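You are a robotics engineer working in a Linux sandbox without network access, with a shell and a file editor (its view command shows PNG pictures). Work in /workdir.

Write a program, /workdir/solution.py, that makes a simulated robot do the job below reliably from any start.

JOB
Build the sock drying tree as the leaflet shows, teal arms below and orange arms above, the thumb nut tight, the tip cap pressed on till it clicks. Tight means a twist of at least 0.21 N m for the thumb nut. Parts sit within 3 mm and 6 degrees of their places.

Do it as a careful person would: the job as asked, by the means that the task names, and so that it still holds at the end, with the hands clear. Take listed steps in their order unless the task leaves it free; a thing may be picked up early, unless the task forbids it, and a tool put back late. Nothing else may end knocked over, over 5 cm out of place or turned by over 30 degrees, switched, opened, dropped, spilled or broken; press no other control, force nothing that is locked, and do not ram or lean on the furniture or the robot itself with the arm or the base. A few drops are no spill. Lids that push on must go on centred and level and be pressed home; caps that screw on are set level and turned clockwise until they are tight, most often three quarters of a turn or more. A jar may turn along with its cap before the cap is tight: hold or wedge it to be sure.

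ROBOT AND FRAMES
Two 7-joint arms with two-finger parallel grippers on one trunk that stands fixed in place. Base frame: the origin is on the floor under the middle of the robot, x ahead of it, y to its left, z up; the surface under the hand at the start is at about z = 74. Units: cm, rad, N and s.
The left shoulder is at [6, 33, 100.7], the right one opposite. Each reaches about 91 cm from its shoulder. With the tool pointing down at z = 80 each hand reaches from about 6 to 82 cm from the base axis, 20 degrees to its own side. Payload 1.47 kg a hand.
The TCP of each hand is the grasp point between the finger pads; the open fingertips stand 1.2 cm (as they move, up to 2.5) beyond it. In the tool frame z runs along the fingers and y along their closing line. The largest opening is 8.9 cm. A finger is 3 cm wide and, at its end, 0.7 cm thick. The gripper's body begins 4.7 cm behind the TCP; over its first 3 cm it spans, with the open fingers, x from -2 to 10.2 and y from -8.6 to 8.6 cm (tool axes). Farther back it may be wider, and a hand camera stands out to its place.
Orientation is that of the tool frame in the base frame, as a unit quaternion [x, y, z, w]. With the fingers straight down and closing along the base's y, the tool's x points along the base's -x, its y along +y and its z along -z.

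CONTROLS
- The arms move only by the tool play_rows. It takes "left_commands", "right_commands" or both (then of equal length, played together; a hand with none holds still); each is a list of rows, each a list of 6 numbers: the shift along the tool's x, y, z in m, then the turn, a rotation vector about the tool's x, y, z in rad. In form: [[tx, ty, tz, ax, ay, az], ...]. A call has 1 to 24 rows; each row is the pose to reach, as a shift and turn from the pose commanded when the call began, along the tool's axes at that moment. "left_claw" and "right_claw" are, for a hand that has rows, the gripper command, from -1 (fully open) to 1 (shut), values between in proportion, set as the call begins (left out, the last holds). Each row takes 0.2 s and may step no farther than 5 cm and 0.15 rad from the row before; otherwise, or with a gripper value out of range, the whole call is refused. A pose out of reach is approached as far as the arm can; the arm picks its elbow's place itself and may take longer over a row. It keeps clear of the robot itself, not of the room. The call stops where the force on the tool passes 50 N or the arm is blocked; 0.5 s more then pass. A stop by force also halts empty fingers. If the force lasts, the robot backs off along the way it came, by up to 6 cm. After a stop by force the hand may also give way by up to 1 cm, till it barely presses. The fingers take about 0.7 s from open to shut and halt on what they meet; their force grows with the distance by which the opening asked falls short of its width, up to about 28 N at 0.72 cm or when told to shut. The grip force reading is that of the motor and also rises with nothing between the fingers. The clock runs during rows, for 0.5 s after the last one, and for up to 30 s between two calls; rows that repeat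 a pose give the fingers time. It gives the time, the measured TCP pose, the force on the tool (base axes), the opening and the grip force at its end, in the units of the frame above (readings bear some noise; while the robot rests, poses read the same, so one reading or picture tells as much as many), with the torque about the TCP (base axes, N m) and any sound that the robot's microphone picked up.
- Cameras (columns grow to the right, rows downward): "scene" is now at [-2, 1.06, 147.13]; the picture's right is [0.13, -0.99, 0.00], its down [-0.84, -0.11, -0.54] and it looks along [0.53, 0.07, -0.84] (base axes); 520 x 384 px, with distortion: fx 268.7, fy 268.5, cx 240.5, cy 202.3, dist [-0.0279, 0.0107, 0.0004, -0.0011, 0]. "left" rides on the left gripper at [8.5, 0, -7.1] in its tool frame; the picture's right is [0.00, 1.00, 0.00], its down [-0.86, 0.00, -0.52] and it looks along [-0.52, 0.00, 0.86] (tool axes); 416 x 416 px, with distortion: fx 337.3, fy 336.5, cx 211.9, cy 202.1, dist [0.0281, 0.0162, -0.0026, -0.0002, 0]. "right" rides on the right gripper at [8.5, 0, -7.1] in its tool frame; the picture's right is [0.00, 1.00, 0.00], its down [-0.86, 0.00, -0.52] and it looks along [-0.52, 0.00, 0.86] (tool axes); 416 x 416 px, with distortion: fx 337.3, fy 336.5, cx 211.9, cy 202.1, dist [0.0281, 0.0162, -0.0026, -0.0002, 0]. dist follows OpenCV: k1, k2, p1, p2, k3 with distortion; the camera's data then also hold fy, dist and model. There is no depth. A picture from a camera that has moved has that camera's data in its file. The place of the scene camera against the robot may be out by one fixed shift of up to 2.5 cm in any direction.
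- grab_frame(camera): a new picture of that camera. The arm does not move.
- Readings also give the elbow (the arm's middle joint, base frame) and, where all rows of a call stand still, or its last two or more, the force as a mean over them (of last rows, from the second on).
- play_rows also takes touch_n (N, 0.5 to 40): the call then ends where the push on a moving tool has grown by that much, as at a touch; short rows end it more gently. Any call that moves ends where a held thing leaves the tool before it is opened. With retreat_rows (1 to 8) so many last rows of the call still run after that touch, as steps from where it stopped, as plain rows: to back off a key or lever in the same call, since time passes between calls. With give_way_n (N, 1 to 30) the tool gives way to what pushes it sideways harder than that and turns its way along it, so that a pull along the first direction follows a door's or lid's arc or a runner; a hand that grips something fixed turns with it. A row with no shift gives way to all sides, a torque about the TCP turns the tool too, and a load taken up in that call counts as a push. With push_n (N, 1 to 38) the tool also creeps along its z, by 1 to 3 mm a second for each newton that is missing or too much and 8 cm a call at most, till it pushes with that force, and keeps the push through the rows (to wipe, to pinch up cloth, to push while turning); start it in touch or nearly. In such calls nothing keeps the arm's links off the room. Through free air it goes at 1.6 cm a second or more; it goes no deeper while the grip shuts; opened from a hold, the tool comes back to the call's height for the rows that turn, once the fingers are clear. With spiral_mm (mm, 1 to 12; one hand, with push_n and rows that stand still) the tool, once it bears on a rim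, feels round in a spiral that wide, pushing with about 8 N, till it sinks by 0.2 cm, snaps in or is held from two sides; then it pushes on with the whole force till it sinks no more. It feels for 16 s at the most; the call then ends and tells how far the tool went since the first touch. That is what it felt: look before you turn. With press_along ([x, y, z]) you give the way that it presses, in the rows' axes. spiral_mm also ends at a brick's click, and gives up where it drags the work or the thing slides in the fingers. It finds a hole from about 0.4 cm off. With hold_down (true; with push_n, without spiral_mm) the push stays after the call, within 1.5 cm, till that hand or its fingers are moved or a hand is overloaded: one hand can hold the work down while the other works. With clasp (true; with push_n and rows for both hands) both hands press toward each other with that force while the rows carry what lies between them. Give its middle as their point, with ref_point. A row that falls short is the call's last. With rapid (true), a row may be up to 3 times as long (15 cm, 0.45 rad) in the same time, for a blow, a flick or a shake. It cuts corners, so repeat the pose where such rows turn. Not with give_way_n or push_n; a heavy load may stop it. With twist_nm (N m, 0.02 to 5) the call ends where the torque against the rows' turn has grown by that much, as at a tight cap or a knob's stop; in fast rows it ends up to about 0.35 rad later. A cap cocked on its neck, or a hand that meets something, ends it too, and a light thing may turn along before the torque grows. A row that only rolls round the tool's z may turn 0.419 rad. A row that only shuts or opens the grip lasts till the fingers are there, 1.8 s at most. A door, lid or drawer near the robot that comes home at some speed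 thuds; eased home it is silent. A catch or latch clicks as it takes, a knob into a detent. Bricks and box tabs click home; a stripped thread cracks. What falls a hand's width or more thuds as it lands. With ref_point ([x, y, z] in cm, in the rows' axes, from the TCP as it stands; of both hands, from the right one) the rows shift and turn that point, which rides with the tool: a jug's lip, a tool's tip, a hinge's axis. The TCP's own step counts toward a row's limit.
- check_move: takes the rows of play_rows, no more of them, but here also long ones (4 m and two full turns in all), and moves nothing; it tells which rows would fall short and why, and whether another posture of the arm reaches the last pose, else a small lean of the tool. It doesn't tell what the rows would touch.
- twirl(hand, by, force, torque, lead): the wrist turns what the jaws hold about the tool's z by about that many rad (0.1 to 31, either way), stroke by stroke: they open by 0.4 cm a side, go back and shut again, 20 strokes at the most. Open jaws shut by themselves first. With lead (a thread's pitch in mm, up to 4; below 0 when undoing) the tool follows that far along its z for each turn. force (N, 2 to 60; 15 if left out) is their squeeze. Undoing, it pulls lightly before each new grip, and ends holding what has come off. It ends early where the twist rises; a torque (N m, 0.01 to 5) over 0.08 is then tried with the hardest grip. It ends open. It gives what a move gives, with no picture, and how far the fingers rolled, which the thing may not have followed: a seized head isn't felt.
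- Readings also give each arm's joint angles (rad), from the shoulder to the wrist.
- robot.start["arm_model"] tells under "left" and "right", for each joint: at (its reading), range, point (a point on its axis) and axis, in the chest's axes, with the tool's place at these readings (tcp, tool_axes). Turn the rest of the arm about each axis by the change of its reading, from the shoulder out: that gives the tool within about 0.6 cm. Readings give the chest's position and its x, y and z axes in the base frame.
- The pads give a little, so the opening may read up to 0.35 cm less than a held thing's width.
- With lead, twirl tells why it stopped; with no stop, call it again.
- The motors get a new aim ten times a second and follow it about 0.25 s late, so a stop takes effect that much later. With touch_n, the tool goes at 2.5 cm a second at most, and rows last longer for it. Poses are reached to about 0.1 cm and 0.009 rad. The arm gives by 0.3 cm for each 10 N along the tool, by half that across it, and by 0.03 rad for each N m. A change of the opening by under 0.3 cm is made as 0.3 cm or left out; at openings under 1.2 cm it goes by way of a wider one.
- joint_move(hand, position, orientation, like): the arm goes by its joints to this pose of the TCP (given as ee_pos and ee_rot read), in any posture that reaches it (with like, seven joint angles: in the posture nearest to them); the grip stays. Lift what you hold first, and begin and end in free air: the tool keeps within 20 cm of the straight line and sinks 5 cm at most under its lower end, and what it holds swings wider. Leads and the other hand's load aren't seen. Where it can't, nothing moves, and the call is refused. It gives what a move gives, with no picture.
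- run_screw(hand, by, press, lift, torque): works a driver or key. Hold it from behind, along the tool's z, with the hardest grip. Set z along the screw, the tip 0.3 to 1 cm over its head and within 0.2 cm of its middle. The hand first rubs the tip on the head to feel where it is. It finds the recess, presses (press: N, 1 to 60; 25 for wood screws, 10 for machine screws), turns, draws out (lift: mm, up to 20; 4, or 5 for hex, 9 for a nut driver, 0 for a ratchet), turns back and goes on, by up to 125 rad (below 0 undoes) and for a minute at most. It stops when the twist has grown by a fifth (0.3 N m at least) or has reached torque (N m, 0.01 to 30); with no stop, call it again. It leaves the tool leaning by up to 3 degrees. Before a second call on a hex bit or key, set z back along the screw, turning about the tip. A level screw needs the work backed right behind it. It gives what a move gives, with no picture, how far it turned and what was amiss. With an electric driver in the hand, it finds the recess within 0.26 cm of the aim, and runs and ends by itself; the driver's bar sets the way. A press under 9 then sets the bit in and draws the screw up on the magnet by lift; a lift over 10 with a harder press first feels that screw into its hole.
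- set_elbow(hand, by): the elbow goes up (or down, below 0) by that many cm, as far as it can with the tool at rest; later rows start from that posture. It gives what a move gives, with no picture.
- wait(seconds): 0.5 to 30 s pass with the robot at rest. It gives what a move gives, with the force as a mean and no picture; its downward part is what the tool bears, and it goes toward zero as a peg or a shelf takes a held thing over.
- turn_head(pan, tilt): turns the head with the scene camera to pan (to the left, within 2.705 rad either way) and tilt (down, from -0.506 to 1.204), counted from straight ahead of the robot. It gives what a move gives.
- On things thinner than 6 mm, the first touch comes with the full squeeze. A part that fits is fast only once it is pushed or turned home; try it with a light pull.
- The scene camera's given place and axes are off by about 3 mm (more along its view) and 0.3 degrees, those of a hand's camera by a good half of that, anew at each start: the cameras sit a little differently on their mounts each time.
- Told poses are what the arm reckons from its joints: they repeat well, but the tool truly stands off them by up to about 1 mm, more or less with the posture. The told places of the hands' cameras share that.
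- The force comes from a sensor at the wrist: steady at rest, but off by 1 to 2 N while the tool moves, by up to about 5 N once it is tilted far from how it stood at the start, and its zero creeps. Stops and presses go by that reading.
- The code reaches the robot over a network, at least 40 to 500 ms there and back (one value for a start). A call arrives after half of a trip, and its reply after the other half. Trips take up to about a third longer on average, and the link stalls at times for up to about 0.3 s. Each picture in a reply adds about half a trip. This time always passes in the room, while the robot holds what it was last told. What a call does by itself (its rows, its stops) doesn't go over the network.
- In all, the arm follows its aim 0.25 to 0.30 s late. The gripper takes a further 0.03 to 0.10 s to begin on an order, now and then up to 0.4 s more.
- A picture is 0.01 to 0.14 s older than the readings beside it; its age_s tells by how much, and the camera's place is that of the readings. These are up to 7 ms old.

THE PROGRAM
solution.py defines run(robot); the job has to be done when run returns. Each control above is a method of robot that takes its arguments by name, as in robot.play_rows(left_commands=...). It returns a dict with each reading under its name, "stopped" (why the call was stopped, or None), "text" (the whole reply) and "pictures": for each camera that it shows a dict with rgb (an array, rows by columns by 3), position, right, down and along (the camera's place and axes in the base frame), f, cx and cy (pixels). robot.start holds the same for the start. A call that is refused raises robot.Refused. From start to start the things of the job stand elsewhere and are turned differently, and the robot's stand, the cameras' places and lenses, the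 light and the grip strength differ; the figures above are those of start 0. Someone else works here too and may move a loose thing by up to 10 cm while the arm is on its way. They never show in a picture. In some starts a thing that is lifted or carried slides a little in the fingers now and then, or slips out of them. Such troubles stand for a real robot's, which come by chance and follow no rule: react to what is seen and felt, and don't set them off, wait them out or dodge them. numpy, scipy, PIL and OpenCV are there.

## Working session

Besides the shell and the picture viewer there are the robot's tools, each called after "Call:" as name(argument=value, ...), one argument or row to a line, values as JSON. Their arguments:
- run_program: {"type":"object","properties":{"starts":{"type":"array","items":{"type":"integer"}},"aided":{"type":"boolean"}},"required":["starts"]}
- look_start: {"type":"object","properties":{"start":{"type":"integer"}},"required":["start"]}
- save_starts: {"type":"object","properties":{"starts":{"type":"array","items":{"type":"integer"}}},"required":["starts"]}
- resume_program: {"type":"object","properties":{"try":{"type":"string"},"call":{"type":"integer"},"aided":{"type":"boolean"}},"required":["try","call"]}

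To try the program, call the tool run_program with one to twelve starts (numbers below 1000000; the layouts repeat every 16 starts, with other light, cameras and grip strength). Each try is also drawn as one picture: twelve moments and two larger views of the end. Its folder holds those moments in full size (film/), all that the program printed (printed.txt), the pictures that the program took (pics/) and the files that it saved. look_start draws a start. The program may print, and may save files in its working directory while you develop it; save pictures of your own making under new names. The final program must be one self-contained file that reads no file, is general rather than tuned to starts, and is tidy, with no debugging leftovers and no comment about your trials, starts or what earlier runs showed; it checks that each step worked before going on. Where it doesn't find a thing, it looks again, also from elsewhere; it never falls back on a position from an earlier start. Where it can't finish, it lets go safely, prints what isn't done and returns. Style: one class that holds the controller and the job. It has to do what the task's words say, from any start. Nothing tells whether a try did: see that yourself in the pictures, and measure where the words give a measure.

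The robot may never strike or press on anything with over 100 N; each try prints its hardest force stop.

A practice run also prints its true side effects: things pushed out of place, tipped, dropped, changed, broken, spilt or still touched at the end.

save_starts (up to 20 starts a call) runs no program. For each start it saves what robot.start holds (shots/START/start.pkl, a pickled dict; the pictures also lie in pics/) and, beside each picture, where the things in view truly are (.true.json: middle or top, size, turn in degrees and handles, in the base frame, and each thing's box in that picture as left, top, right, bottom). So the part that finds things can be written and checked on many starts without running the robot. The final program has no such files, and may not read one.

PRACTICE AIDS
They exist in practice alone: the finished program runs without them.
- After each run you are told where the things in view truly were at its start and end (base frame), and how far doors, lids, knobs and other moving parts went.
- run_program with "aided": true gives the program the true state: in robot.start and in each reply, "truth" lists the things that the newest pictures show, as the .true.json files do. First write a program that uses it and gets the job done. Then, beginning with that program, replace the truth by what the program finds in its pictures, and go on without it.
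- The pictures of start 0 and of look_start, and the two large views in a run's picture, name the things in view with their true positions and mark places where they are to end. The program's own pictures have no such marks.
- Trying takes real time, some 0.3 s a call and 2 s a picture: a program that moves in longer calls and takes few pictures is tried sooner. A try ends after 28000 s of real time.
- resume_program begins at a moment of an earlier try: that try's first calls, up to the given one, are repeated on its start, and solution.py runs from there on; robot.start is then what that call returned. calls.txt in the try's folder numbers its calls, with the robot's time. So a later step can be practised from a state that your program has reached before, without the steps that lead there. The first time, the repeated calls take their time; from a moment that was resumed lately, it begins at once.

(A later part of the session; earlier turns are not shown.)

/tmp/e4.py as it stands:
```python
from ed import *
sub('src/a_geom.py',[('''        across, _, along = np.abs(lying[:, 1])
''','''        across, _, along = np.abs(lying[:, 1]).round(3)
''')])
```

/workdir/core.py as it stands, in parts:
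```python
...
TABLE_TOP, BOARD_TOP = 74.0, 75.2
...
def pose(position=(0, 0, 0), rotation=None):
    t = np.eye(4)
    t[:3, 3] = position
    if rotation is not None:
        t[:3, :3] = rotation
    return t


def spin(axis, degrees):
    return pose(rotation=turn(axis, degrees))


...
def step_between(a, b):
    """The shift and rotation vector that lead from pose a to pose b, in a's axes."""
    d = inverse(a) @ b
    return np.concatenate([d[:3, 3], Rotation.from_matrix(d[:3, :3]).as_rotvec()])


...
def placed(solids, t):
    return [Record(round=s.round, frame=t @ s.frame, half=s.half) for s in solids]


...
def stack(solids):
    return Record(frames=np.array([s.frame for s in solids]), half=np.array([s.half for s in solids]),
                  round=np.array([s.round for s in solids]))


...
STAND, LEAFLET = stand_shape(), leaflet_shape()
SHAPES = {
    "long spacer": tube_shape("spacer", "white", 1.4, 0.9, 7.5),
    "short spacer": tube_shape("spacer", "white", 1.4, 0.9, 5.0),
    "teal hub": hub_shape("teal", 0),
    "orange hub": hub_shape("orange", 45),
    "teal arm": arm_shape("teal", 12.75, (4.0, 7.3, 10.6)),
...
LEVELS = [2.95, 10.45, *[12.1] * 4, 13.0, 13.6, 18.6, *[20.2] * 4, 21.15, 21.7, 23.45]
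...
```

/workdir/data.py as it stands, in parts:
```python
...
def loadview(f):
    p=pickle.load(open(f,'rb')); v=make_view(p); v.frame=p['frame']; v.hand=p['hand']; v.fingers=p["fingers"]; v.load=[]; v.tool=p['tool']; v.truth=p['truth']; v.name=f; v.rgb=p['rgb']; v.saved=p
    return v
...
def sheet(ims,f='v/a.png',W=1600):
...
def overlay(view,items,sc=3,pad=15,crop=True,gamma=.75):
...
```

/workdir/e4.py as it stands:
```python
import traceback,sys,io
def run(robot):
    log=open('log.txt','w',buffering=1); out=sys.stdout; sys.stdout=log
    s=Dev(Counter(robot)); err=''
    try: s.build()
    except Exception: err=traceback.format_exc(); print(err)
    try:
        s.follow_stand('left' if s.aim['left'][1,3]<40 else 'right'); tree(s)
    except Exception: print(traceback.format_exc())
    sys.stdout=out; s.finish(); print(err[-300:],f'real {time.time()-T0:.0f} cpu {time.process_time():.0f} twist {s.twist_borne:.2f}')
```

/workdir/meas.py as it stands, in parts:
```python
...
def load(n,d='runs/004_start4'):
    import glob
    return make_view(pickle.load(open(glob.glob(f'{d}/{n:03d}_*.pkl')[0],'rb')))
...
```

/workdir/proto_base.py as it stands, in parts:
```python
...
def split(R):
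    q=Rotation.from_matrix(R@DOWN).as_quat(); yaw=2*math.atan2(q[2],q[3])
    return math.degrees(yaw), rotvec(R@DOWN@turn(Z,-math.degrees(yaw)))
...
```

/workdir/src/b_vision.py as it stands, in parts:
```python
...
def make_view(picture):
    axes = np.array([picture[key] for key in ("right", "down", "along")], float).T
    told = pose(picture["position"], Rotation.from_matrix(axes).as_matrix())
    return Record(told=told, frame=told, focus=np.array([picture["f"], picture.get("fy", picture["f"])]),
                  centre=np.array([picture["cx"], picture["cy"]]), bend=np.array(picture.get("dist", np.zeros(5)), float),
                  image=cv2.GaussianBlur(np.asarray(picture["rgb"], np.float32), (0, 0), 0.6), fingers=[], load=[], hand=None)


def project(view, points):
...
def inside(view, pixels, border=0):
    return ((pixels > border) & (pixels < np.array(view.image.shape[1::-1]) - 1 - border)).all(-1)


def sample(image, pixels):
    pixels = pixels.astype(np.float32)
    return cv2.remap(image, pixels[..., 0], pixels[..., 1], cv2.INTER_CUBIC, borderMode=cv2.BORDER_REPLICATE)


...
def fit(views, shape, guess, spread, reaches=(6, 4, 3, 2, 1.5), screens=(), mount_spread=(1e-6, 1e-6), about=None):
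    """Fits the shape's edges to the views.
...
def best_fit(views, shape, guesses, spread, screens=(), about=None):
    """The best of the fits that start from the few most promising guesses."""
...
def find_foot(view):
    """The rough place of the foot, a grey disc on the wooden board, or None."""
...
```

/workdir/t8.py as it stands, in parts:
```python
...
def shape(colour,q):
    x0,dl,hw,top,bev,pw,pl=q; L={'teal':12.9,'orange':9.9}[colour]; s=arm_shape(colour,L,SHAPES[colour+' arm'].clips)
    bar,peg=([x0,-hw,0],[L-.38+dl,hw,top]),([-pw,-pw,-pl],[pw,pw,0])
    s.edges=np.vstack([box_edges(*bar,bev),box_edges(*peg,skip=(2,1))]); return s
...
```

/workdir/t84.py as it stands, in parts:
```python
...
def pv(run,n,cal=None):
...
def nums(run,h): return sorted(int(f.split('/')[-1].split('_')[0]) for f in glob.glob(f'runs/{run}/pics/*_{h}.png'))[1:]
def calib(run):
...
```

View /workdir/runs/051_start125/film.png

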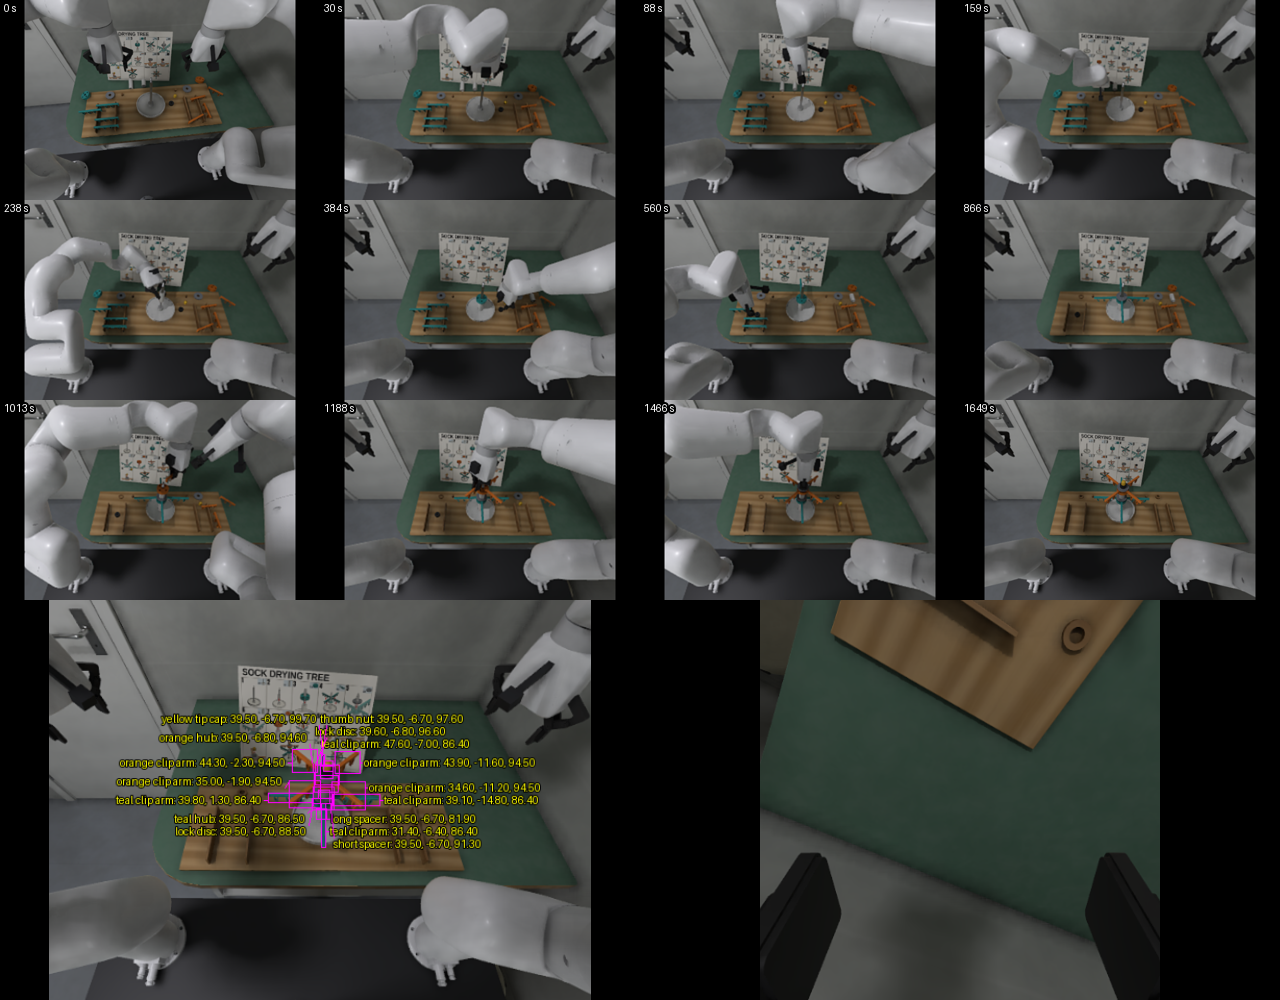

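```bash
cd /workdir && cat > t90.py <<'E'
from t84 import *
import sys
run=sys.argv[1]; cal=calib(run); st=cal['stand']; print(st[:3,3])
ns=sorted(nums(run,'left')+nums(run,'right')); out=[]
scr=[s for nm,k in (('long spacer',0),('teal hub',1),('lock disc',6),('short spacer',7),('orange hub',8),('lock disc',13),('thumb nut',14)) for s in placed(SHAPES[nm].solids,st@pose(Z*(LEVELS[k]+SHAPES[nm].height/2)))]
sh=SHAPES['teal arm']
for n in ns[-int(sys.argv[2]):]:
    v=pv(run,n,cal)
    r=fit([v],STAND,st,[0.2, 0.2, 0.03, 0.01, 0.01, 0.01], (9, 6, 4, 3, 2, 1.5),scr); res=[]
    if r.match>.55 and r.count>80:
        for k in range(4):
            seat=r.pose@pose(Z*LEVELS[2])@SHAPES['teal hub'].sockets[k]@pose(-Z*.8)
            q=best_fit([v],sh,[seat@spin(Z,a) for a in (0,3,-3)],[0.2,0.2,0.03,1,.5,3])
            if q.match>.65 and q.count>60: res.append(step_between(seat,q.pose)[5]*57.3)
        out.append(f'{n}:{(r.pose[:2,3]-st[:2,3]).round(1)}{np.median(res) if res else 99:.0f}')
    else: out.append(str(n))
print(' '.join(out))
E
python3 t90.py 051_start125 45; python3 t90.py 051_start126 30; python3 t90.py 051_start113 30
```

```text
[39.71 -6.75 75.23]
573:[-0.1 -0.3]99 578 583 593 596:[-0.  -0.1]0 604:[-0. -0.]0 608 612 616 627:[0.  0.1]-1 630 637 641:[-0.  0.]2 644 647 652 664:[0.  0.1]2 668:[0. 0.]0 675:[ 0.1 -0. ]0 678:[-0. -0.]-0 681:[-0. -0.]0 694:[ 0. -0.]-0 697:[0. 0.]0 700 703 707 713 720:[ 0. -0.]99 726 730 734 740:[0.1 0.1]99 786:[-0.1  0.1]-1 791:[-0.2  0.1]-1 794:[-0.1  0.1]-1 812:[-0.2  0.1]-2 815:[-0.2  0.1]-2 821 824 828 835:[-0.3  0. ]-2 843:[-0.3 -0. ]-2 846:[-0.3  0. ]-2 849 861:[-0.3  0. ]-2
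[44.75  8.23 75.26]
588:[ 0.  -0.1]-0 591:[ 0. -0.]-0 608:[-0.1 -0. ]0 611:[-0.1 -0. ]-0 616 619 623 629 636 645 649:[-0.1  0.1]99 653 659:[-0. -0.]99 707:[-0.1 -0. ]-1 710:[-0.2 -0. ]-1 713:[-0.1 -0. ]-1 725:[-0.2  0.1]1 728:[-0.2  0. ]1 741:[-0.2  0.1]0 744:[-0.2  0.1]0 766:[-0.2  0.1]-0 769:[-0.2  0. ]-1 775 779 783 789:[-0.2  0. ]99 797:[-0.2  0. ]99 801:[-0.2  0.1]-0 805:[-0.2  0. ]-0 816:[-0.2  0.1]-0
[39.71  8.2  75.23]
594:[0.1 0. ]0 601:[0.1 0. ]0 604:[-0.1 -0. ]0 607:[-0. -0.]-0 622:[ 0.  -0.1]0 625:[ 0. -0.]0 628 631:[0.1 0.2]99 635 641 648:[ 0.  -0.1]99 660 665 670 676:[-0. -0.]99 722:[ 0.  -0.1]99 725:[-0.1 -0.2]-1 728:[-0.  -0.1]-1 748:[ 0.  -0.2]-1 751:[-0.  -0.1]-1 776:[ 0.  -0.2]-1 779:[-0.  -0.1]-1 785 788 795 801:[ 0.  -0.2]-2 809:[-0.  -0.1]-2 812:[-0.  -0.2]-1 815:[ 0.  -0.1]-1 827:[-0.  -0.2]-1
```

```bash
cd /workdir && python3 mk.py e4.py
```

```text
(no output)
```

Call:
run_program(
  starts=[112,119,216,217,218,219,220,222],
  aided=true,
)

```text
start 112: the program ran to its end; ended at 1661 s after 780 calls; force stops 0; side effects: none; picture: runs/052_start112/film.png
truly, at the start (base frame, cm): long spacer middle [50.8, 15.0, 78.9], turned -136.0 degrees; teal hub middle [53.6, 40.8, 76.0], turned 71.0 degrees; teal clip arm middle [31.3, 30.1, 77.3], turned -108.0 degrees; teal clip arm middle [36.8, 28.3, 77.5], turned 90.0 degrees; teal clip arm middle [43.7, 43.5, 76.6], turned 117.0 degrees; teal clip arm middle [45.8, 28.3, 77.5], turned 90.0 degrees; lock disc middle [54.3, 27.7, 76.3], turned -90.0 degrees; short spacer middle [57.1, 2.9, 77.7], turned -9.0 degrees; orange hub middle [57.5, -37.7, 75.5], turned 155.0 degrees; orange clip arm middle [32.3, -20.3, 77.5], turned -90.0 degrees; orange clip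 arm middle [36.5, -16.7, 77.4], turned -75.0 degrees; orange clip arm middle [38.8, -32.5, 76.9], turned -148.0 degrees; orange clip arm middle [43.0, -23.4, 77.2], turned -113.0 degrees; lock disc middle [54.3, -21.3, 76.3], turned -90.0 degrees; thumb nut middle [32.1, 17.7, 75.9], turned 95.0 degrees; yellow tip cap middle [32.2, 8.2, 76.2], turned 22.0 degrees
truly, at the end (base frame, cm): long spacer middle [44.8, 3.3, 81.9], turned -12.0 degrees; teal hub middle [44.8, 3.2, 86.5], turned 180.0 degrees; teal clip arm middle [36.8, 3.3, 86.4], turned 180.0 degrees; teal clip arm middle [44.8, 11.3, 86.4], turned 90.0 degrees; teal clip arm middle [44.8, -4.8, 86.4], turned -90.0 degrees; teal clip arm middle [52.9, 3.2, 86.4], turned 0.0 degrees; lock disc middle [44.9, 3.2, 88.5], turned 14.0 degrees; short spacer middle [44.8, 3.1, 91.3], turned -21.0 degrees; orange hub middle [44.8, 3.2, 94.6], turned -89.0 degrees; orange clip arm middle [40.1, 7.8, 94.5], turned 136.0 degrees; orange clip arm middle [40.2, -1.5, 94.5], turned -134.0 degrees; orange clip arm middle [49.4, 7.8, 94.5], turned 45.0 degrees; orange clip arm middle [49.5, -1.4, 94.5], turned -45.0 degrees; lock disc middle [44.8, 3.2, 96.6], turned -38.0 degrees; thumb nut middle [44.8, 3.2, 97.6], turned -74.0 degrees; yellow tip cap middle [44.8, 3.2, 99.7], turned -24.0 degrees
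The tree is built.
 real 2074 cpu 240 twist 0.27

start 119: the program ran to its end; ended at 57 s after 37 calls; force stops 0; side effects: none; picture: runs/052_start119/film.png
truly, at the start (base frame, cm): long spacer middle [60.6, 29.0, 77.7], turned -81.0 degrees; teal hub middle [50.5, 49.5, 75.5], turned 93.0 degrees; teal clip arm middle [62.1, 44.0, 75.1], turned 48.0 degrees; teal clip arm middle [36.8, 33.3, 77.5], turned 90.0 degrees; teal clip arm middle [41.3, 33.3, 77.5], turned 90.0 degrees; teal clip arm middle [45.8, 33.3, 77.5], turned 90.0 degrees; lock disc middle [54.3, 32.7, 76.3], turned -90.0 degrees; short spacer middle [58.2, 5.3, 77.7], turned -159.0 degrees; orange hub middle [61.1, -32.6, 74.8], turned -77.0 degrees; orange clip arm middle [36.7, -17.3, 77.5], turned 70.0 degrees; orange clip arm middle [44.4, -28.8, 76.9], turned 74.0 degrees; orange clip arm middle [60.9, -13.4, 75.7], turned -101.0 degrees; orange clip arm middle [57.4, -25.8, 76.9], turned 180.0 degrees; lock disc middle [54.3, -16.3, 76.3], turned -90.0 degrees; thumb nut middle [28.0, 34.0, 75.5], turned 132.0 degrees; yellow tip cap middle [30.3, 8.9, 76.2], turned -51.0 degrees
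truly, at the end (base frame, cm): long spacer middle [60.6, 29.0, 77.7], turned -81.0 degrees; teal hub middle [50.5, 49.5, 75.5], turned 93.0 degrees; teal clip arm middle [62.1, 44.0, 75.1], turned 48.0 degrees; teal clip arm middle [36.8, 33.3, 77.5], turned 90.0 degrees; teal clip arm middle [41.3, 33.3, 77.5], turned 90.0 degrees; teal clip arm middle [45.8, 33.3, 77.5], turned 90.0 degrees; lock disc middle [54.3, 32.7, 76.3], turned -90.0 degrees; short spacer middle [58.2, 5.3, 77.7], turned -159.0 degrees; orange hub middle [61.1, -32.6, 74.8], turned -77.0 degrees; orange clip arm middle [36.7, -17.3, 77.5], turned 70.0 degrees; orange clip arm middle [44.4, -28.8, 76.9], turned 74.0 degrees; orange clip arm middle [60.9, -13.4, 75.7], turned -101.0 degrees; orange clip arm middle [57.4, -25.8, 76.9], turned 180.0 degrees; lock disc middle [54.3, -16.3, 76.3], turned -90.0 degrees; thumb nut middle [28.0, 34.0, 75.5], turned 132.0 degrees; yellow tip cap middle [30.3, 8.9, 76.2], turned -51.0 degrees
Not done: long spacer, teal hub, teal arm, teal arm, teal arm, teal arm, lock disc, short spacer, orange hub, orange arm, orange arm, orange arm, orange arm, lock disc, thumb nut, tip cap, tightening the thumb nut
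f.survey()
    ~~~~~~~~~~~^^
  File "solution.py", line 1232, in survey
    views += self.calibrate(hand)
             ~~~~~~~~~~~~~~^^^^^^
  File "solution.py", line 1206, in calibrate
    raise RuntimeError("the stand does not look as it should")
RuntimeError: the stand does not look as it should
 real 51 cpu 13 twist 0.00

start 216: the program ran to its end; ended at 1835 s after 860 calls; force stops 0; side effects: none; picture: runs/052_start216/film.png
truly, at the start (base frame, cm): long spacer middle [56.0, 19.1, 77.7], turned 140.0 degrees; teal hub middle [49.3, 36.7, 76.0], turned -90.0 degrees; teal clip arm middle [55.8, 30.2, 75.7], turned -102.0 degrees; teal clip arm middle [31.8, 28.3, 77.5], turned 90.0 degrees; teal clip arm middle [37.5, 47.1, 74.5], turned -169.0 degrees; teal clip arm middle [53.6, 45.0, 75.7], turned -162.0 degrees; lock disc middle [49.3, 27.7, 76.3], turned -90.0 degrees; short spacer middle [57.1, -6.4, 75.4], turned 97.0 degrees; orange hub middle [56.2, -33.4, 75.5], turned 119.0 degrees; orange clip arm middle [27.1, -21.4, 77.5], turned 89.0 degrees; orange clip arm middle [31.8, -20.3, 77.5], turned -90.0 degrees; orange clip arm middle [38.7, -33.3, 76.9], turned 157.0 degrees; orange clip arm middle [35.2, -21.8, 77.5], turned 77.0 degrees; lock disc middle [49.3, -21.3, 76.3], turned -90.0 degrees; thumb nut middle [30.3, 18.6, 75.9], turned -17.0 degrees; yellow tip cap middle [24.2, -11.8, 76.2], turned -123.0 degrees
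truly, at the end (base frame, cm): long spacer middle [39.4, 3.3, 81.9], turned -139.0 degrees; teal hub middle [39.4, 3.4, 86.5], turned -2.0 degrees; teal clip arm middle [38.8, -4.7, 86.4], turned -95.0 degrees; teal clip arm middle [39.7, 11.4, 86.4], turned 87.0 degrees; teal clip arm middle [47.4, 3.0, 86.4], turned -3.0 degrees; teal clip arm middle [31.3, 3.9, 86.4], turned 176.0 degrees; lock disc middle [39.4, 3.4, 96.6], turned 165.0 degrees; short spacer middle [39.3, 3.4, 91.3], turned 6.0 degrees; orange hub middle [39.3, 3.3, 94.6], turned 177.0 degrees; orange clip arm middle [44.3, 7.7, 94.5], turned 41.0 degrees; orange clip arm middle [34.3, -0.8, 94.5], turned -141.0 degrees; orange clip arm middle [35.1, 8.3, 94.5], turned 130.0 degrees; orange clip arm middle [43.7, -1.5, 94.5], turned -48.0 degrees; lock disc middle [39.4, 3.3, 88.5], turned 65.0 degrees; thumb nut middle [39.3, 3.4, 97.6], turned 102.0 degrees; yellow tip cap middle [39.3, 3.4, 99.7], turned 173.0 degrees
The tree is built.
 real 2438 cpu 263 twist 0.28

start 217: the program ran to its end; ended at 1347 s after 745 calls; force stops 0; side effects: none; picture: runs/052_start217/film.png
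truly, at the start (base frame, cm): long spacer middle [67.3, -9.2, 77.7], turned 179.0 degrees; teal hub middle [59.5, 40.4, 76.0], turned -5.0 degrees; teal clip arm middle [37.8, 28.3, 77.5], turned 111.0 degrees; teal clip arm middle [47.6, 41.1, 76.9], turned 148.0 degrees; teal clip arm middle [65.4, 43.8, 75.7], turned 90.0 degrees; teal clip arm middle [50.8, 28.3, 77.5], turned 90.0 degrees; lock disc middle [59.3, 27.7, 76.3], turned -90.0 degrees; short spacer middle [62.9, 11.9, 77.7], turned -99.0 degrees; orange hub middle [61.4, -28.5, 76.0], turned 8.0 degrees; orange clip arm middle [37.3, -20.3, 77.5], turned -90.0 degrees; orange clip arm middle [41.8, -20.3, 77.5], turned -90.0 degrees; orange clip arm middle [48.6, -28.0, 76.9], turned 170.0 degrees; orange clip arm middle [60.9, -39.7, 75.7], turned 5.0 degrees; lock disc middle [59.3, -21.3, 76.3], turned -90.0 degrees; thumb nut middle [35.6, -1.1, 75.9], turned 120.0 degrees; yellow tip cap middle [40.7, -11.1, 76.2], turned -76.0 degrees
truly, at the end (base frame, cm): long spacer middle [49.9, 3.2, 81.9], turned -25.0 degrees; teal hub middle [49.8, 3.2, 86.5], turned 0.0 degrees; teal clip arm middle [49.8, -4.9, 86.4], turned -90.0 degrees; teal clip arm middle [49.9, 11.3, 86.4], turned 90.0 degrees; teal clip arm middle [41.8, 3.2, 86.4], turned 180.0 degrees; teal clip arm middle [57.9, 3.2, 86.4], turned 0.0 degrees; lock disc middle [49.9, 3.2, 88.5], turned -31.0 degrees; short spacer middle [49.8, 3.1, 91.3], turned 125.0 degrees; orange hub middle [49.8, 3.2, 94.6], turned 180.0 degrees; orange clip arm middle [54.5, -1.5, 94.5], turned -45.0 degrees; orange clip arm middle [45.2, -1.5, 94.5], turned -135.0 degrees; orange clip arm middle [45.2, 7.9, 94.5], turned 135.0 degrees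; orange clip arm middle [54.5, 7.8, 94.5], turned 44.0 degrees; lock disc middle [49.9, 3.1, 96.6], turned -115.0 degrees; thumb nut middle [49.8, 3.2, 97.6], turned -111.0 degrees; yellow tip cap middle [49.8, 3.2, 99.7], turned 3.0 degrees
The tree is built.
 real 1801 cpu 175 twist 0.26

start 218: the program ran to its end; ended at 1878 s after 892 calls; force stops 0; side effects: none; picture: runs/052_start218/film.png
truly, at the start (base frame, cm): long spacer middle [55.4, 20.9, 77.7], turned 79.0 degrees; teal hub middle [38.8, 41.3, 76.0], turned 80.0 degrees; teal clip arm middle [27.3, 28.3, 77.5], turned 90.0 degrees; teal clip arm middle [31.8, 28.3, 77.5], turned 90.0 degrees; teal clip arm middle [52.2, 39.3, 76.9], turned 99.0 degrees; teal clip arm middle [40.8, 28.3, 77.5], turned 90.0 degrees; lock disc middle [49.3, 27.7, 76.3], turned -90.0 degrees; short spacer middle [57.0, -2.0, 75.4], turned 88.0 degrees; orange hub middle [45.0, -37.5, 75.6], turned 171.0 degrees; orange clip arm middle [36.5, -19.8, 77.5], turned -96.0 degrees; orange clip arm middle [56.5, -28.8, 75.7], turned -106.0 degrees; orange clip arm middle [36.0, -35.3, 76.8], turned -130.0 degrees; orange clip arm middle [27.3, -21.2, 77.5], turned 93.0 degrees; lock disc middle [49.3, -21.3, 76.3], turned -90.0 degrees; thumb nut middle [23.0, 0.0, 75.4], turned 146.0 degrees; yellow tip cap middle [28.4, 10.5, 76.2], turned -122.0 degrees
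truly, at the end (base frame, cm): long spacer middle [39.8, 3.1, 81.9], turned 176.0 degrees; teal hub middle [39.7, 3.1, 86.5], turned -90.0 degrees; teal clip arm middle [31.7, 3.1, 86.5], turned -179.0 degrees; teal clip arm middle [39.7, 11.2, 86.5], turned 90.0 degrees; teal clip arm middle [39.7, -4.9, 86.4], turned -90.0 degrees; lock disc middle [39.8, 3.2, 96.6], turned -108.0 degrees; short spacer middle [39.8, 3.1, 91.3], turned -78.0 degrees; orange hub middle [39.7, 3.1, 94.6], turned 0.0 degrees; orange clip arm middle [44.5, 7.7, 94.5], turned 44.0 degrees; orange clip arm middle [35.1, -1.5, 94.5], turned -135.0 degrees; orange clip arm middle [44.3, -1.6, 94.5], turned -46.0 degrees; orange clip arm middle [35.2, 7.9, 94.5], turned 133.0 degrees; lock disc middle [39.8, 3.2, 88.5], turned 72.0 degrees; thumb nut middle [39.8, 3.1, 97.6], turned 161.0 degrees; yellow tip cap middle [39.8, 3.1, 99.7], turned -98.0 degrees
The tree is built.
 real 2326 cpu 292 twist 0.26

start 219: the program ran to its end; ended at 1641 s after 773 calls; force stops 0; side effects: none; picture: runs/052_start219/film.png
truly, at the start (base frame, cm): long spacer middle [62.2, 20.0, 78.9], turned -2.0 degrees; teal hub middle [64.7, 44.2, 75.7], turned 24.0 degrees; teal clip arm middle [37.3, 33.3, 77.5], turned 90.0 degrees; teal clip arm middle [59.1, 51.1, 75.7], turned -10.0 degrees; teal clip arm middle [43.1, 46.1, 76.9], turned -161.0 degrees; teal clip arm middle [50.8, 33.3, 77.5], turned 90.0 degrees; lock disc middle [59.3, 32.7, 76.3], turned -90.0 degrees; short spacer middle [67.1, -5.3, 75.4], turned -90.0 degrees; orange hub middle [64.2, -26.4, 75.9], turned 12.0 degrees; orange clip arm middle [57.1, -33.2, 75.7], turned 164.0 degrees; orange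 clip arm middle [41.8, -15.4, 77.5], turned -90.0 degrees; orange clip arm middle [46.3, -15.4, 77.5], turned -90.0 degrees; orange clip arm middle [45.5, -23.4, 76.9], turned 14.0 degrees; lock disc middle [59.3, -16.3, 76.3], turned -90.0 degrees; thumb nut middle [37.5, -5.8, 75.9], turned 1.0 degrees; yellow tip cap middle [35.3, 9.6, 76.2], turned 80.0 degrees
truly, at the end (base frame, cm): long spacer middle [49.8, 8.2, 81.9], turned 108.0 degrees; teal hub middle [49.9, 8.2, 86.5], turned 0.0 degrees; teal clip arm middle [49.9, 16.2, 86.5], turned 89.0 degrees; teal clip arm middle [49.8, 0.1, 86.4], turned -90.0 degrees; teal clip arm middle [41.8, 8.2, 86.4], turned 180.0 degrees; teal clip arm middle [58.0, 8.1, 86.4], turned -1.0 degrees; lock disc middle [49.9, 8.2, 96.6], turned -101.0 degrees; short spacer middle [49.9, 8.2, 91.3], turned 177.0 degrees; orange hub middle [49.8, 8.1, 94.6], turned 89.0 degrees; orange clip arm middle [45.4, 12.9, 94.5], turned 132.0 degrees; orange clip arm middle [54.4, 3.4, 94.5], turned -46.0 degrees; orange clip arm middle [45.1, 3.6, 94.5], turned -136.0 degrees; orange clip arm middle [54.6, 12.7, 94.5], turned 44.0 degrees; lock disc middle [49.9, 8.2, 88.5], turned 72.0 degrees; thumb nut middle [49.9, 8.2, 97.6], turned 175.0 degrees; yellow tip cap middle [49.9, 8.2, 99.7], turned -11.0 degrees
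The tree is built.
 real 2108 cpu 205 twist 0.26

start 220: the program ran to its end; ended at 1552 s after 773 calls; force stops 0; side effects: none; picture: runs/052_start220/film.png
truly, at the start (base frame, cm): long spacer middle [60.7, 22.3, 77.7], turned -52.0 degrees; teal hub middle [60.6, 47.3, 75.5], turned 26.0 degrees; teal clip arm middle [31.3, 38.3, 77.5], turned -87.0 degrees; teal clip arm middle [36.8, 33.3, 77.5], turned 90.0 degrees; teal clip arm middle [41.3, 33.3, 77.5], turned 90.0 degrees; teal clip arm middle [46.0, 43.4, 76.9], turned -164.0 degrees; lock disc middle [54.3, 32.7, 76.3], turned -90.0 degrees; short spacer middle [57.5, -5.9, 77.7], turned 103.0 degrees; orange hub middle [44.9, -28.2, 76.0], turned -130.0 degrees; orange clip arm middle [36.6, -28.4, 76.9], turned 107.0 degrees; orange clip arm middle [31.7, -22.7, 77.3], turned -90.0 degrees; orange clip arm middle [48.0, -18.4, 75.7], turned -90.0 degrees; orange clip arm middle [62.0, -25.5, 75.7], turned -41.0 degrees; lock disc middle [54.3, -16.3, 76.3], turned -90.0 degrees; thumb nut middle [47.5, -7.0, 75.9], turned -60.0 degrees; yellow tip cap middle [39.6, -5.3, 76.2], turned 161.0 degrees
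truly, at the end (base frame, cm): long spacer middle [44.7, 8.2, 81.9], turned 44.0 degrees; teal hub middle [44.8, 8.2, 86.5], turned 0.0 degrees; teal clip arm middle [36.7, 8.2, 86.4], turned 180.0 degrees; teal clip arm middle [44.8, 16.3, 86.4], turned 90.0 degrees; teal clip arm middle [52.8, 8.2, 86.4], turned 0.0 degrees; teal clip arm middle [44.7, 0.1, 86.4], turned -90.0 degrees; lock disc middle [44.8, 8.2, 88.5], turned -77.0 degrees; short spacer middle [44.8, 8.3, 91.3], turned -109.0 degrees; orange hub middle [44.8, 8.2, 94.6], turned 0.0 degrees; orange clip arm middle [40.2, 3.6, 94.5], turned -135.0 degrees; orange clip arm middle [49.5, 12.9, 94.5], turned 45.0 degrees; orange clip arm middle [40.2, 12.9, 94.5], turned 135.0 degrees; orange clip arm middle [49.4, 3.6, 94.5], turned -45.0 degrees; lock disc middle [44.7, 8.2, 96.6], turned -25.0 degrees; thumb nut middle [44.8, 8.2, 97.6], turned 136.0 degrees; yellow tip cap middle [44.8, 8.2, 99.7], turned 147.0 degrees
   slow travel False 32 [ 40. -42. 112.]
 2081/311 unstick hand=right joints=[0.89 -0.45 -0.45 1.91 -0.19 1.64 -1.81] at=[40.1 -23.81 114.4]
   slow travel True 6 [ 40. -42. 112.]
The tree is built.
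 real 2094 cpu 317 twist 0.26

start 222: the program ran to its end; ended at 1671 s after 778 calls; force stops 0; side effects: none; picture: runs/052_start222/film.png
truly, at the start (base frame, cm): long spacer middle [60.7, 11.2, 77.7], turned 154.0 degrees; teal hub middle [46.8, 49.4, 75.5], turned 173.0 degrees; teal clip arm middle [32.3, 33.3, 77.5], turned 90.0 degrees; teal clip arm middle [36.8, 33.3, 77.5], turned 90.0 degrees; teal clip arm middle [44.4, 37.1, 77.3], turned 133.0 degrees; teal clip arm middle [59.5, 49.7, 75.7], turned 97.0 degrees; lock disc middle [54.3, 32.7, 76.3], turned -90.0 degrees; short spacer middle [61.2, 3.5, 76.5], turned -137.0 degrees; orange hub middle [58.3, -30.1, 76.0], turned 70.0 degrees; orange clip arm middle [46.2, -31.6, 75.7], turned -13.0 degrees; orange clip arm middle [36.8, -15.3, 77.5], turned -90.0 degrees; orange clip arm middle [61.9, -13.5, 75.7], turned -94.0 degrees; orange clip arm middle [45.1, -16.6, 77.5], turned 80.0 degrees; lock disc middle [54.3, -16.3, 76.3], turned -90.0 degrees; thumb nut middle [35.6, 22.7, 75.9], turned 8.0 degrees; yellow tip cap middle [39.0, -3.5, 76.2], turned 37.0 degrees
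truly, at the end (base frame, cm): long spacer middle [44.8, 8.2, 81.9], turned -80.0 degrees; teal hub middle [44.8, 8.3, 86.5], turned 0.0 degrees; teal clip arm middle [44.8, 16.4, 86.5], turned 90.0 degrees; teal clip arm middle [52.9, 8.2, 86.4], turned 0.0 degrees; teal clip arm middle [44.8, 0.2, 86.4], turned -90.0 degrees; teal clip arm middle [36.7, 8.3, 86.4], turned 180.0 degrees; lock disc middle [44.7, 8.3, 88.5], turned 15.0 degrees; short spacer middle [44.7, 8.3, 91.3], turned -179.0 degrees; orange hub middle [44.8, 8.3, 94.6], turned -90.0 degrees; orange clip arm middle [40.2, 13.0, 94.5], turned 135.0 degrees; orange clip arm middle [49.4, 3.6, 94.5], turned -45.0 degrees; orange clip arm middle [49.5, 12.9, 94.5], turned 45.0 degrees; orange clip arm middle [40.1, 3.6, 94.5], turned -135.0 degrees; lock disc middle [44.9, 8.3, 96.6], turned -24.0 degrees; thumb nut middle [44.8, 8.2, 97.6], turned -105.0 degrees; yellow tip cap middle [44.8, 8.2, 99.7], turned 81.0 degrees
 2263/228 follow ended left=4 joints=[0.66 -0.53 -0.63 1.96 -0.31 1.62 -1.89] tight=False why=None at=[40.67 -41.5 112.75]
   slow travel True 3 [ 40. -42. 112.]
The tree is built.
 real 2267 cpu 228 twist 0.28
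```

```bash
cd /workdir; cat > t91.py <<'E'
from data import *
vs=[loadview(f) for f in sorted(glob.glob('runs/052_start119/*.pkl'))]
print([ (v.name[-14:],find_foot(v)) for v in vs])
views=[v for v in vs if v.hand][:6]
foot=find_foot(views[0]); st=views[0].saved['stand']
r0=fit(views, STAND, st if foot is None else pose(foot), [1, 1, 0.005, 0.1, 0.1, 0.1], (24, 16, 10, 6)); print(r0.pose[:3,3],r0.match)
r=fit(views, STAND, r0.pose, [0.3, 0.3, 0.07, 0.1, 0.1, 0.1], (8, 6, 4, 3, 2, 1.5, 1.5), mount_spread=(0.2, 0.23)); print(r.pose[:3,3],r.match,step_between(np.eye(4),r.mount))
sheet([overlay(v,[(STAND,r0.pose)],sc=1,crop=False) for v in views[:4]],W=1700)
E
python3 t91.py; sed -n '/== 14/,$p' runs/052_start216/log.txt | grep -v -E ' arm match' | cut -c1-150 | head -60
```

```text
[('/000_scene.pkl', array([42. , 33. , 75.2])), ('9/001_left.pkl', array([64. , 44.5, 75.2])), ('9/002_left.pkl', array([63.5, 44.5, 75.2])), ('9/003_left.pkl', array([63.5, 44.5, 75.2])), ('9/004_left.pkl', array([41. , 33. , 75.2])), ('9/005_left.pkl', array([45. ,  8. , 75.2])), ('9/006_left.pkl', array([42.5, 33.5, 75.2])), ('9/007_left.pkl', None)]
[64.78 47.06 75.2 ] 0.12893772893772895
[64.87 47.53 75.21] 0.199851411589896 [ 0.14  0.18  0.15  0.   -0.   -0.  ]
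== 14 t=1394.7 calls=655
 1733/222 pick name=thumb nut hand=right at=[30.3 18.71 75.92] grasp=[0 0 2.07] tilt=0 cost=2.91
 1770/223 grip views=1 match=0.88 count=50 change=[0.04 0.04 0.01 -0.05 -0.38 0]
 1770/224 stand match=0.80 count=203 shift=[-0.25 -0.14 0.01]
 1777/224 touch caught=1.60 depth=2.75 first=0.99
 1805/224 spiral got=[0.08 -0.15 -2.94] why=ght hand): it sank and bears again, or is held from two sides; the com
 1810/224 sink got=[0.1 -0.13 -2.73] force=[0.7 -0.7 0]
 1848/224 stroke left=0.70 twist=0.02 force=[1.2 -3.9 0.1] why=None
 1879/224 stroke left=0.61 twist=0.00 force=[0.5 -4.5 0.7] why=None
 1911/224 stroke left=0.53 twist=0.02 force=[2.5 -2.3 -0.2] why=None
 1947/224 stroke left=0.43 twist=0.01 force=[2.4 -2.5 -0.4] why=None
 1973/224 stroke left=0.33 twist=0.02 force=[3.6 -2.2 -0.3] why=None
 1999/224 stroke left=0.22 twist=0.02 force=[3.2 -1.9 0.1] why=None
 2058/224 stroke left=0.12 twist=0.02 force=[1.9 -2.1 2.5] why=None
 2094/224 stroke left=0.02 twist=-0.09 force=[0.8 -0.7 -0.4] why=ght hand): the torque grew by the amount asked; the commanded pose is 
 2102/224 stand match=0.79 count=179 shift=[-0.05 0.02 -0]
 2102/225 confirm step=[-0.04 0.07 -0.11 -0.91 0.52 -0] match=0.78 count=54 filled=0.89 outline=0.90
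    thumb nut [39.59  3.25 97.54] yaw -135.0 tilt 1.0 | truth ([39.7, 3.2, 97.6], 138.0, 0)
== 15 t=1555.0 calls=722
 2109/225 stand match=0.83 count=331 shift=[-0.05 0.06 0.03]
 2111/228 foot turned=-0.65 heading=-0.65 sides=[0.17 -0.04 0.01 0.17 -0.24 0.04 -0.18 -0.17]
 2111/228 sides errors=[0.17 -0.04 0.01 0.17 -0.3 -0.01 -0.24 -0.22]
 2144/228 stand match=0.80 count=331 shift=[0.3 0.3 0.03]
 2146/231 foot turned=1.88 heading=-0.65 sides=[0.43 0.29 0.28 0.41 0.1 0.18 0.09 0.02]
 2146/231 sides errors=[0.43 0.29 0.28 0.41 0.04 0.12 0.04 -0.03]
 2169/232 stand match=0.85 count=329 shift=[-0.01 0.01 0.03]
 2172/235 foot turned=-0.28 heading=-0.65 sides=[0.1 0.24 0.2 0.37 0.04 0.12 0.07 -0.02]
 2172/235 sides errors=[0.1 0.24 0.2 0.37 -0.01 0.06 0.01 -0.07]
 2197/236 stand match=0.83 count=330 shift=[-0.05 -0.02 0.03]
 2200/239 foot turned=-0.32 heading=-0.65 sides=[0.06 0.18 0.15 0.04 -0.01 0.09 0.01 -0.04]
 2200/239 sides errors=[0.06 0.18 0.15 0.04 -0.06 0.04 -0.05 -0.1]
 2227/239 turned force=[-0.6 1.2 -0.1] why=ft hand): the torque grew by the amount asked; the commanded pose is n
 2270/239 twists twists=[0 0.22 0.19 0.23 0.24 0.25 0.28] zero=0.00 force=[-0.2 0.7 -0.3]
 2283/240 stand match=0.76 count=336 shift=[-0.33 -0.07 0.03]
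 2286/242 foot turned=-3.14 heading=-3.79 sides=[-0.01 0.2 0.16 0.04 -0.04 -0.02 -0.03 -0.16]
   PLAY failed left 804 short [ 40.48  42.05 111.88] gap 8.89
 2289/242 follow ended left=0 joints=[-0.15 -0.4 -0.08 2 -0.03 1.54 -2.34] tight=False why=None at=[40.48 42.05 111.88]
 2312/256 pick name=tip cap hand=right at=[24.05 -11.6 76.47] grasp=[-0.14 0.52 1.83] tilt=15 cost=2.70
 2343/257 grip views=1 match=0.68 count=22 change=[0.06 -0.11 -0.16 0.58 0.15 0]
 2343/257 stand match=0.80 count=138 shift=[-0.26 -0.15 0.01]
 2349/257 touch caught=1.20 depth=1.55 first=0.85
 2370/257 spiral got=[0.19 0 -1.44] why=ght hand): it sank and bears again, or is held from two sides; the com
 2373/257 sink got=[0.19 0 -1.45] force=[0.7 -0.4 1.7]
 2379/257 stand match=0.96 count=114 shift=[-0.01 0.02 0.01]
 2379/258 confirm step=[0.06 0.05 0.11 0.08 0.21 0] match=0.89 count=37 filled=0.84 outline=0.89
    tip cap [39.17  3.4  99.86] yaw -63.8 tilt 0.2 | truth ([39.3, 3.4, 99.8], 173.0, 0)
== 16 t=1784.0 calls=834
 2385/258 stand match=0.91 count=276 shift=[-0.06 0.06 0.03]
 2388/261 foot turned=0.05 heading=-3.79 sides=[0.04 0.09 0.15 0.06 -0.11 0.07 -0.09 -0.1]
 2405/261 push force=[-0.3 -1.5 11.2] at=[39.08 3.5 103.24] clicks=0
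   heard: snap 847
 2413/261 push force=[-0.4 -2 19.4] at=[39.04 3.45 103.14] clicks=1
 2426/261 stand match=0.98 count=128 shift=[0.07 -0.07 0]
 2426/261 confirm step=[0.08 0.07 -0.06 -0.49 -0.22 -0] match=1.00 count=31 filled=0.87 outline=1.00
 2434/263 follow match=0.80 step=[0.01 0.02 0 -0 0.01 0.01]
   long spacer [ 0.28 -0.16 81.9 ] -139.0 0
   teal hub [ 0.28 -0.06 86.5 ] -2.0 0
   teal clip arm [-0.32 -8.16 86.4 ] -95.0 0
   teal clip arm [ 0.58  7.94 86.4 ] 87.0 0
   teal clip arm [ 8.28 -0.46 86.4 ] -3.0 0
```

View /workdir/v/a.png

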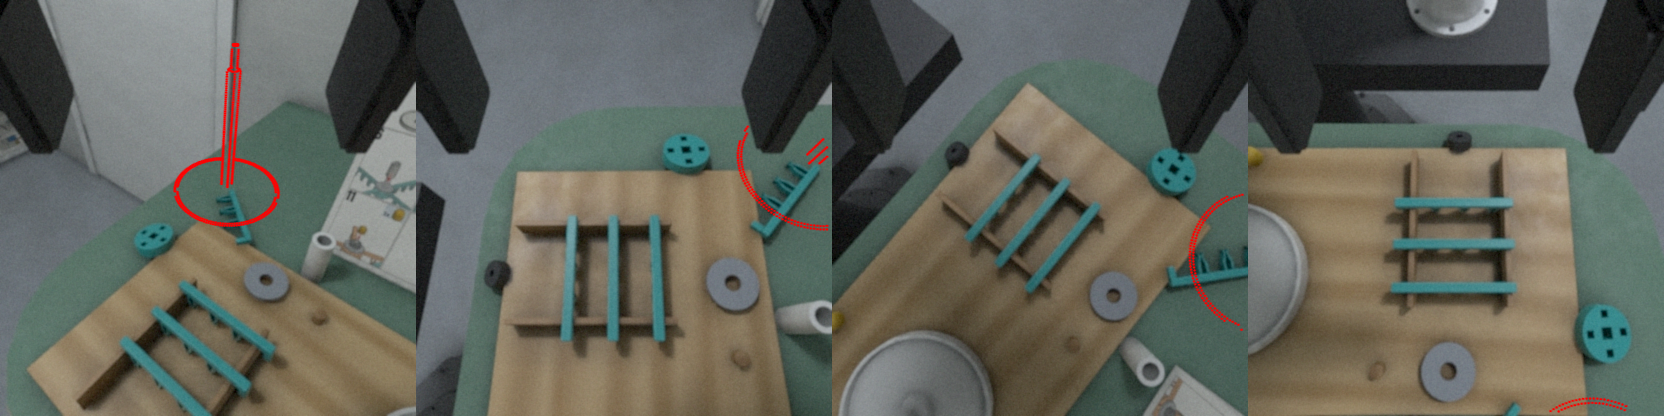

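```bash
cd /workdir && cat > t92.py <<'E'
from t84 import *
from multiprocessing import Pool
FOOT={0:(44.8,3.2),1:(39.8,8.2),2:(49.8,8.2),3:(44.8,8.2),4:(49.8,-1.8),5:(49.8,-1.8),6:(39.8,3.2),7:(44.8,8.2),8:(39.8,3.2),9:(49.8,3.2),10:(39.8,3.2),11:(49.8,8.2),12:(44.8,8.2),13:(39.8,-6.8),14:(44.8,8.2),15:(39.8,-1.8)}
xs, ys = np.arange(15, 80, 0.5), np.arange(-45, 45, 0.5)
grid = np.stack([*np.meshgrid(xs, ys, indexing="ij"), np.full((len(xs), len(ys)), BOARD_TOP + 1.5)], -1)
radius = np.hypot(*np.mgrid[-13:13.1:0.5, -13:13.1:0.5]); disc, around = radius < 8, (radius > 9) & (radius < 12.5)
def scores(view):
    pixels = project(view, grid); colour = np.log(sample(view.image, pixels).clip(0) + 5); ok=inside(view, pixels)
    warmth = (colour[..., 0] - colour[..., 2]) * ok
    F=lambda a,k: cv2.filter2D(a.astype(np.float32), -1, k/k.sum(), borderType=cv2.BORDER_REPLICATE)
    grey=(1.6-np.ptp(colour,axis=-1)/0.25).clip(0,1)*ok; wood=(warmth/0.25-1).clip(0,1)
    return [F(warmth,around)-F(warmth,disc),F(grey,disc)*F(wood,around)]
def one(run):
    foot=FOOT[int(run.split('start')[1])%16]; d=np.linalg.norm(grid[...,:2]-foot,axis=2); out=[]
    L=nums(run,'left'); R=nums(run,'right')
    for kind,n in [('scene',nums(run,'scene')[0]),('hand',L[0]),('hand',R[0])]+([('late',n) for n in sorted(L+R)[-2:]] if glob.glob(f'runs/{run}/state_16.pk') else []):
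        v=pv(run,n) if kind!='scene' else None
        if v is None:
            f=f'runs/{run}/pics/{n:03d}_scene.png'; p=json.load(open(f[:-3]+'json')); p['rgb']=cv2.imread(f)[...,::-1]; v=make_view(p)
        out.append((kind,run,[(s[d<4].max(),s[d>9].max(),d.flat[s.argmax()]) for s in scores(v)]))
    return out
runs=[f.split('/')[1] for f in sorted(glob.glob('runs/0[345]*')) if len(glob.glob(f+'/pics/*.png'))>100 and len(glob.glob(f+'/pics/0[0-2]?_scene.png'))>1]
R=sum(Pool(2).map(one,runs),[])
for kind in('scene','hand','late'):
    a=np.array([r[2] for r in R if r[0]==kind])
    for k in range(a.shape[1]): print(kind,len(a),k,'true',np.percentile(a[:,k,0],[0,5,50]),'false',np.percentile(a[:,k,1],[50,95,100]),'ratio',np.percentile(a[:,k,1]/a[:,k,0],[50,95,100]),'err',np.percentile(a[:,k,2],[50,95,100]))
E
time python3 t92.py
```

```text
scene 123 0 true [0.5  0.51 0.53] false [0.34 0.51 0.52] ratio [0.64 0.96 1.  ] err [1.81 2.8  2.91]
scene 123 1 true [0.29 0.78 0.94] false [0.32 0.36 0.39] ratio [0.35 0.4  0.6 ] err [1.73 2.63 2.91]
hand 246 0 true [0.34 0.52 0.54] false [0.23 0.26 0.29] ratio [0.42 0.51 0.87] err [0.28 0.73 1.22]
hand 246 1 true [0.56 0.68 0.98] false [0.27 0.3  0.31] ratio [0.28 0.35 0.48] err [0.28 0.73 1.39]
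late 188 0 true [0.16 0.31 0.44] false [0.42 0.49 0.55] ratio [0.95 1.29 2.58] err [ 1.84 27.73 35.25]
late 188 1 true [0.32 0.44 0.56] false [0.34 0.38 0.47] ratio [0.55 0.79 1.11] err [ 0.42  1.39 10.38]
real	0m9.030s
user	0m12.251s
sys	0m1.169s
```

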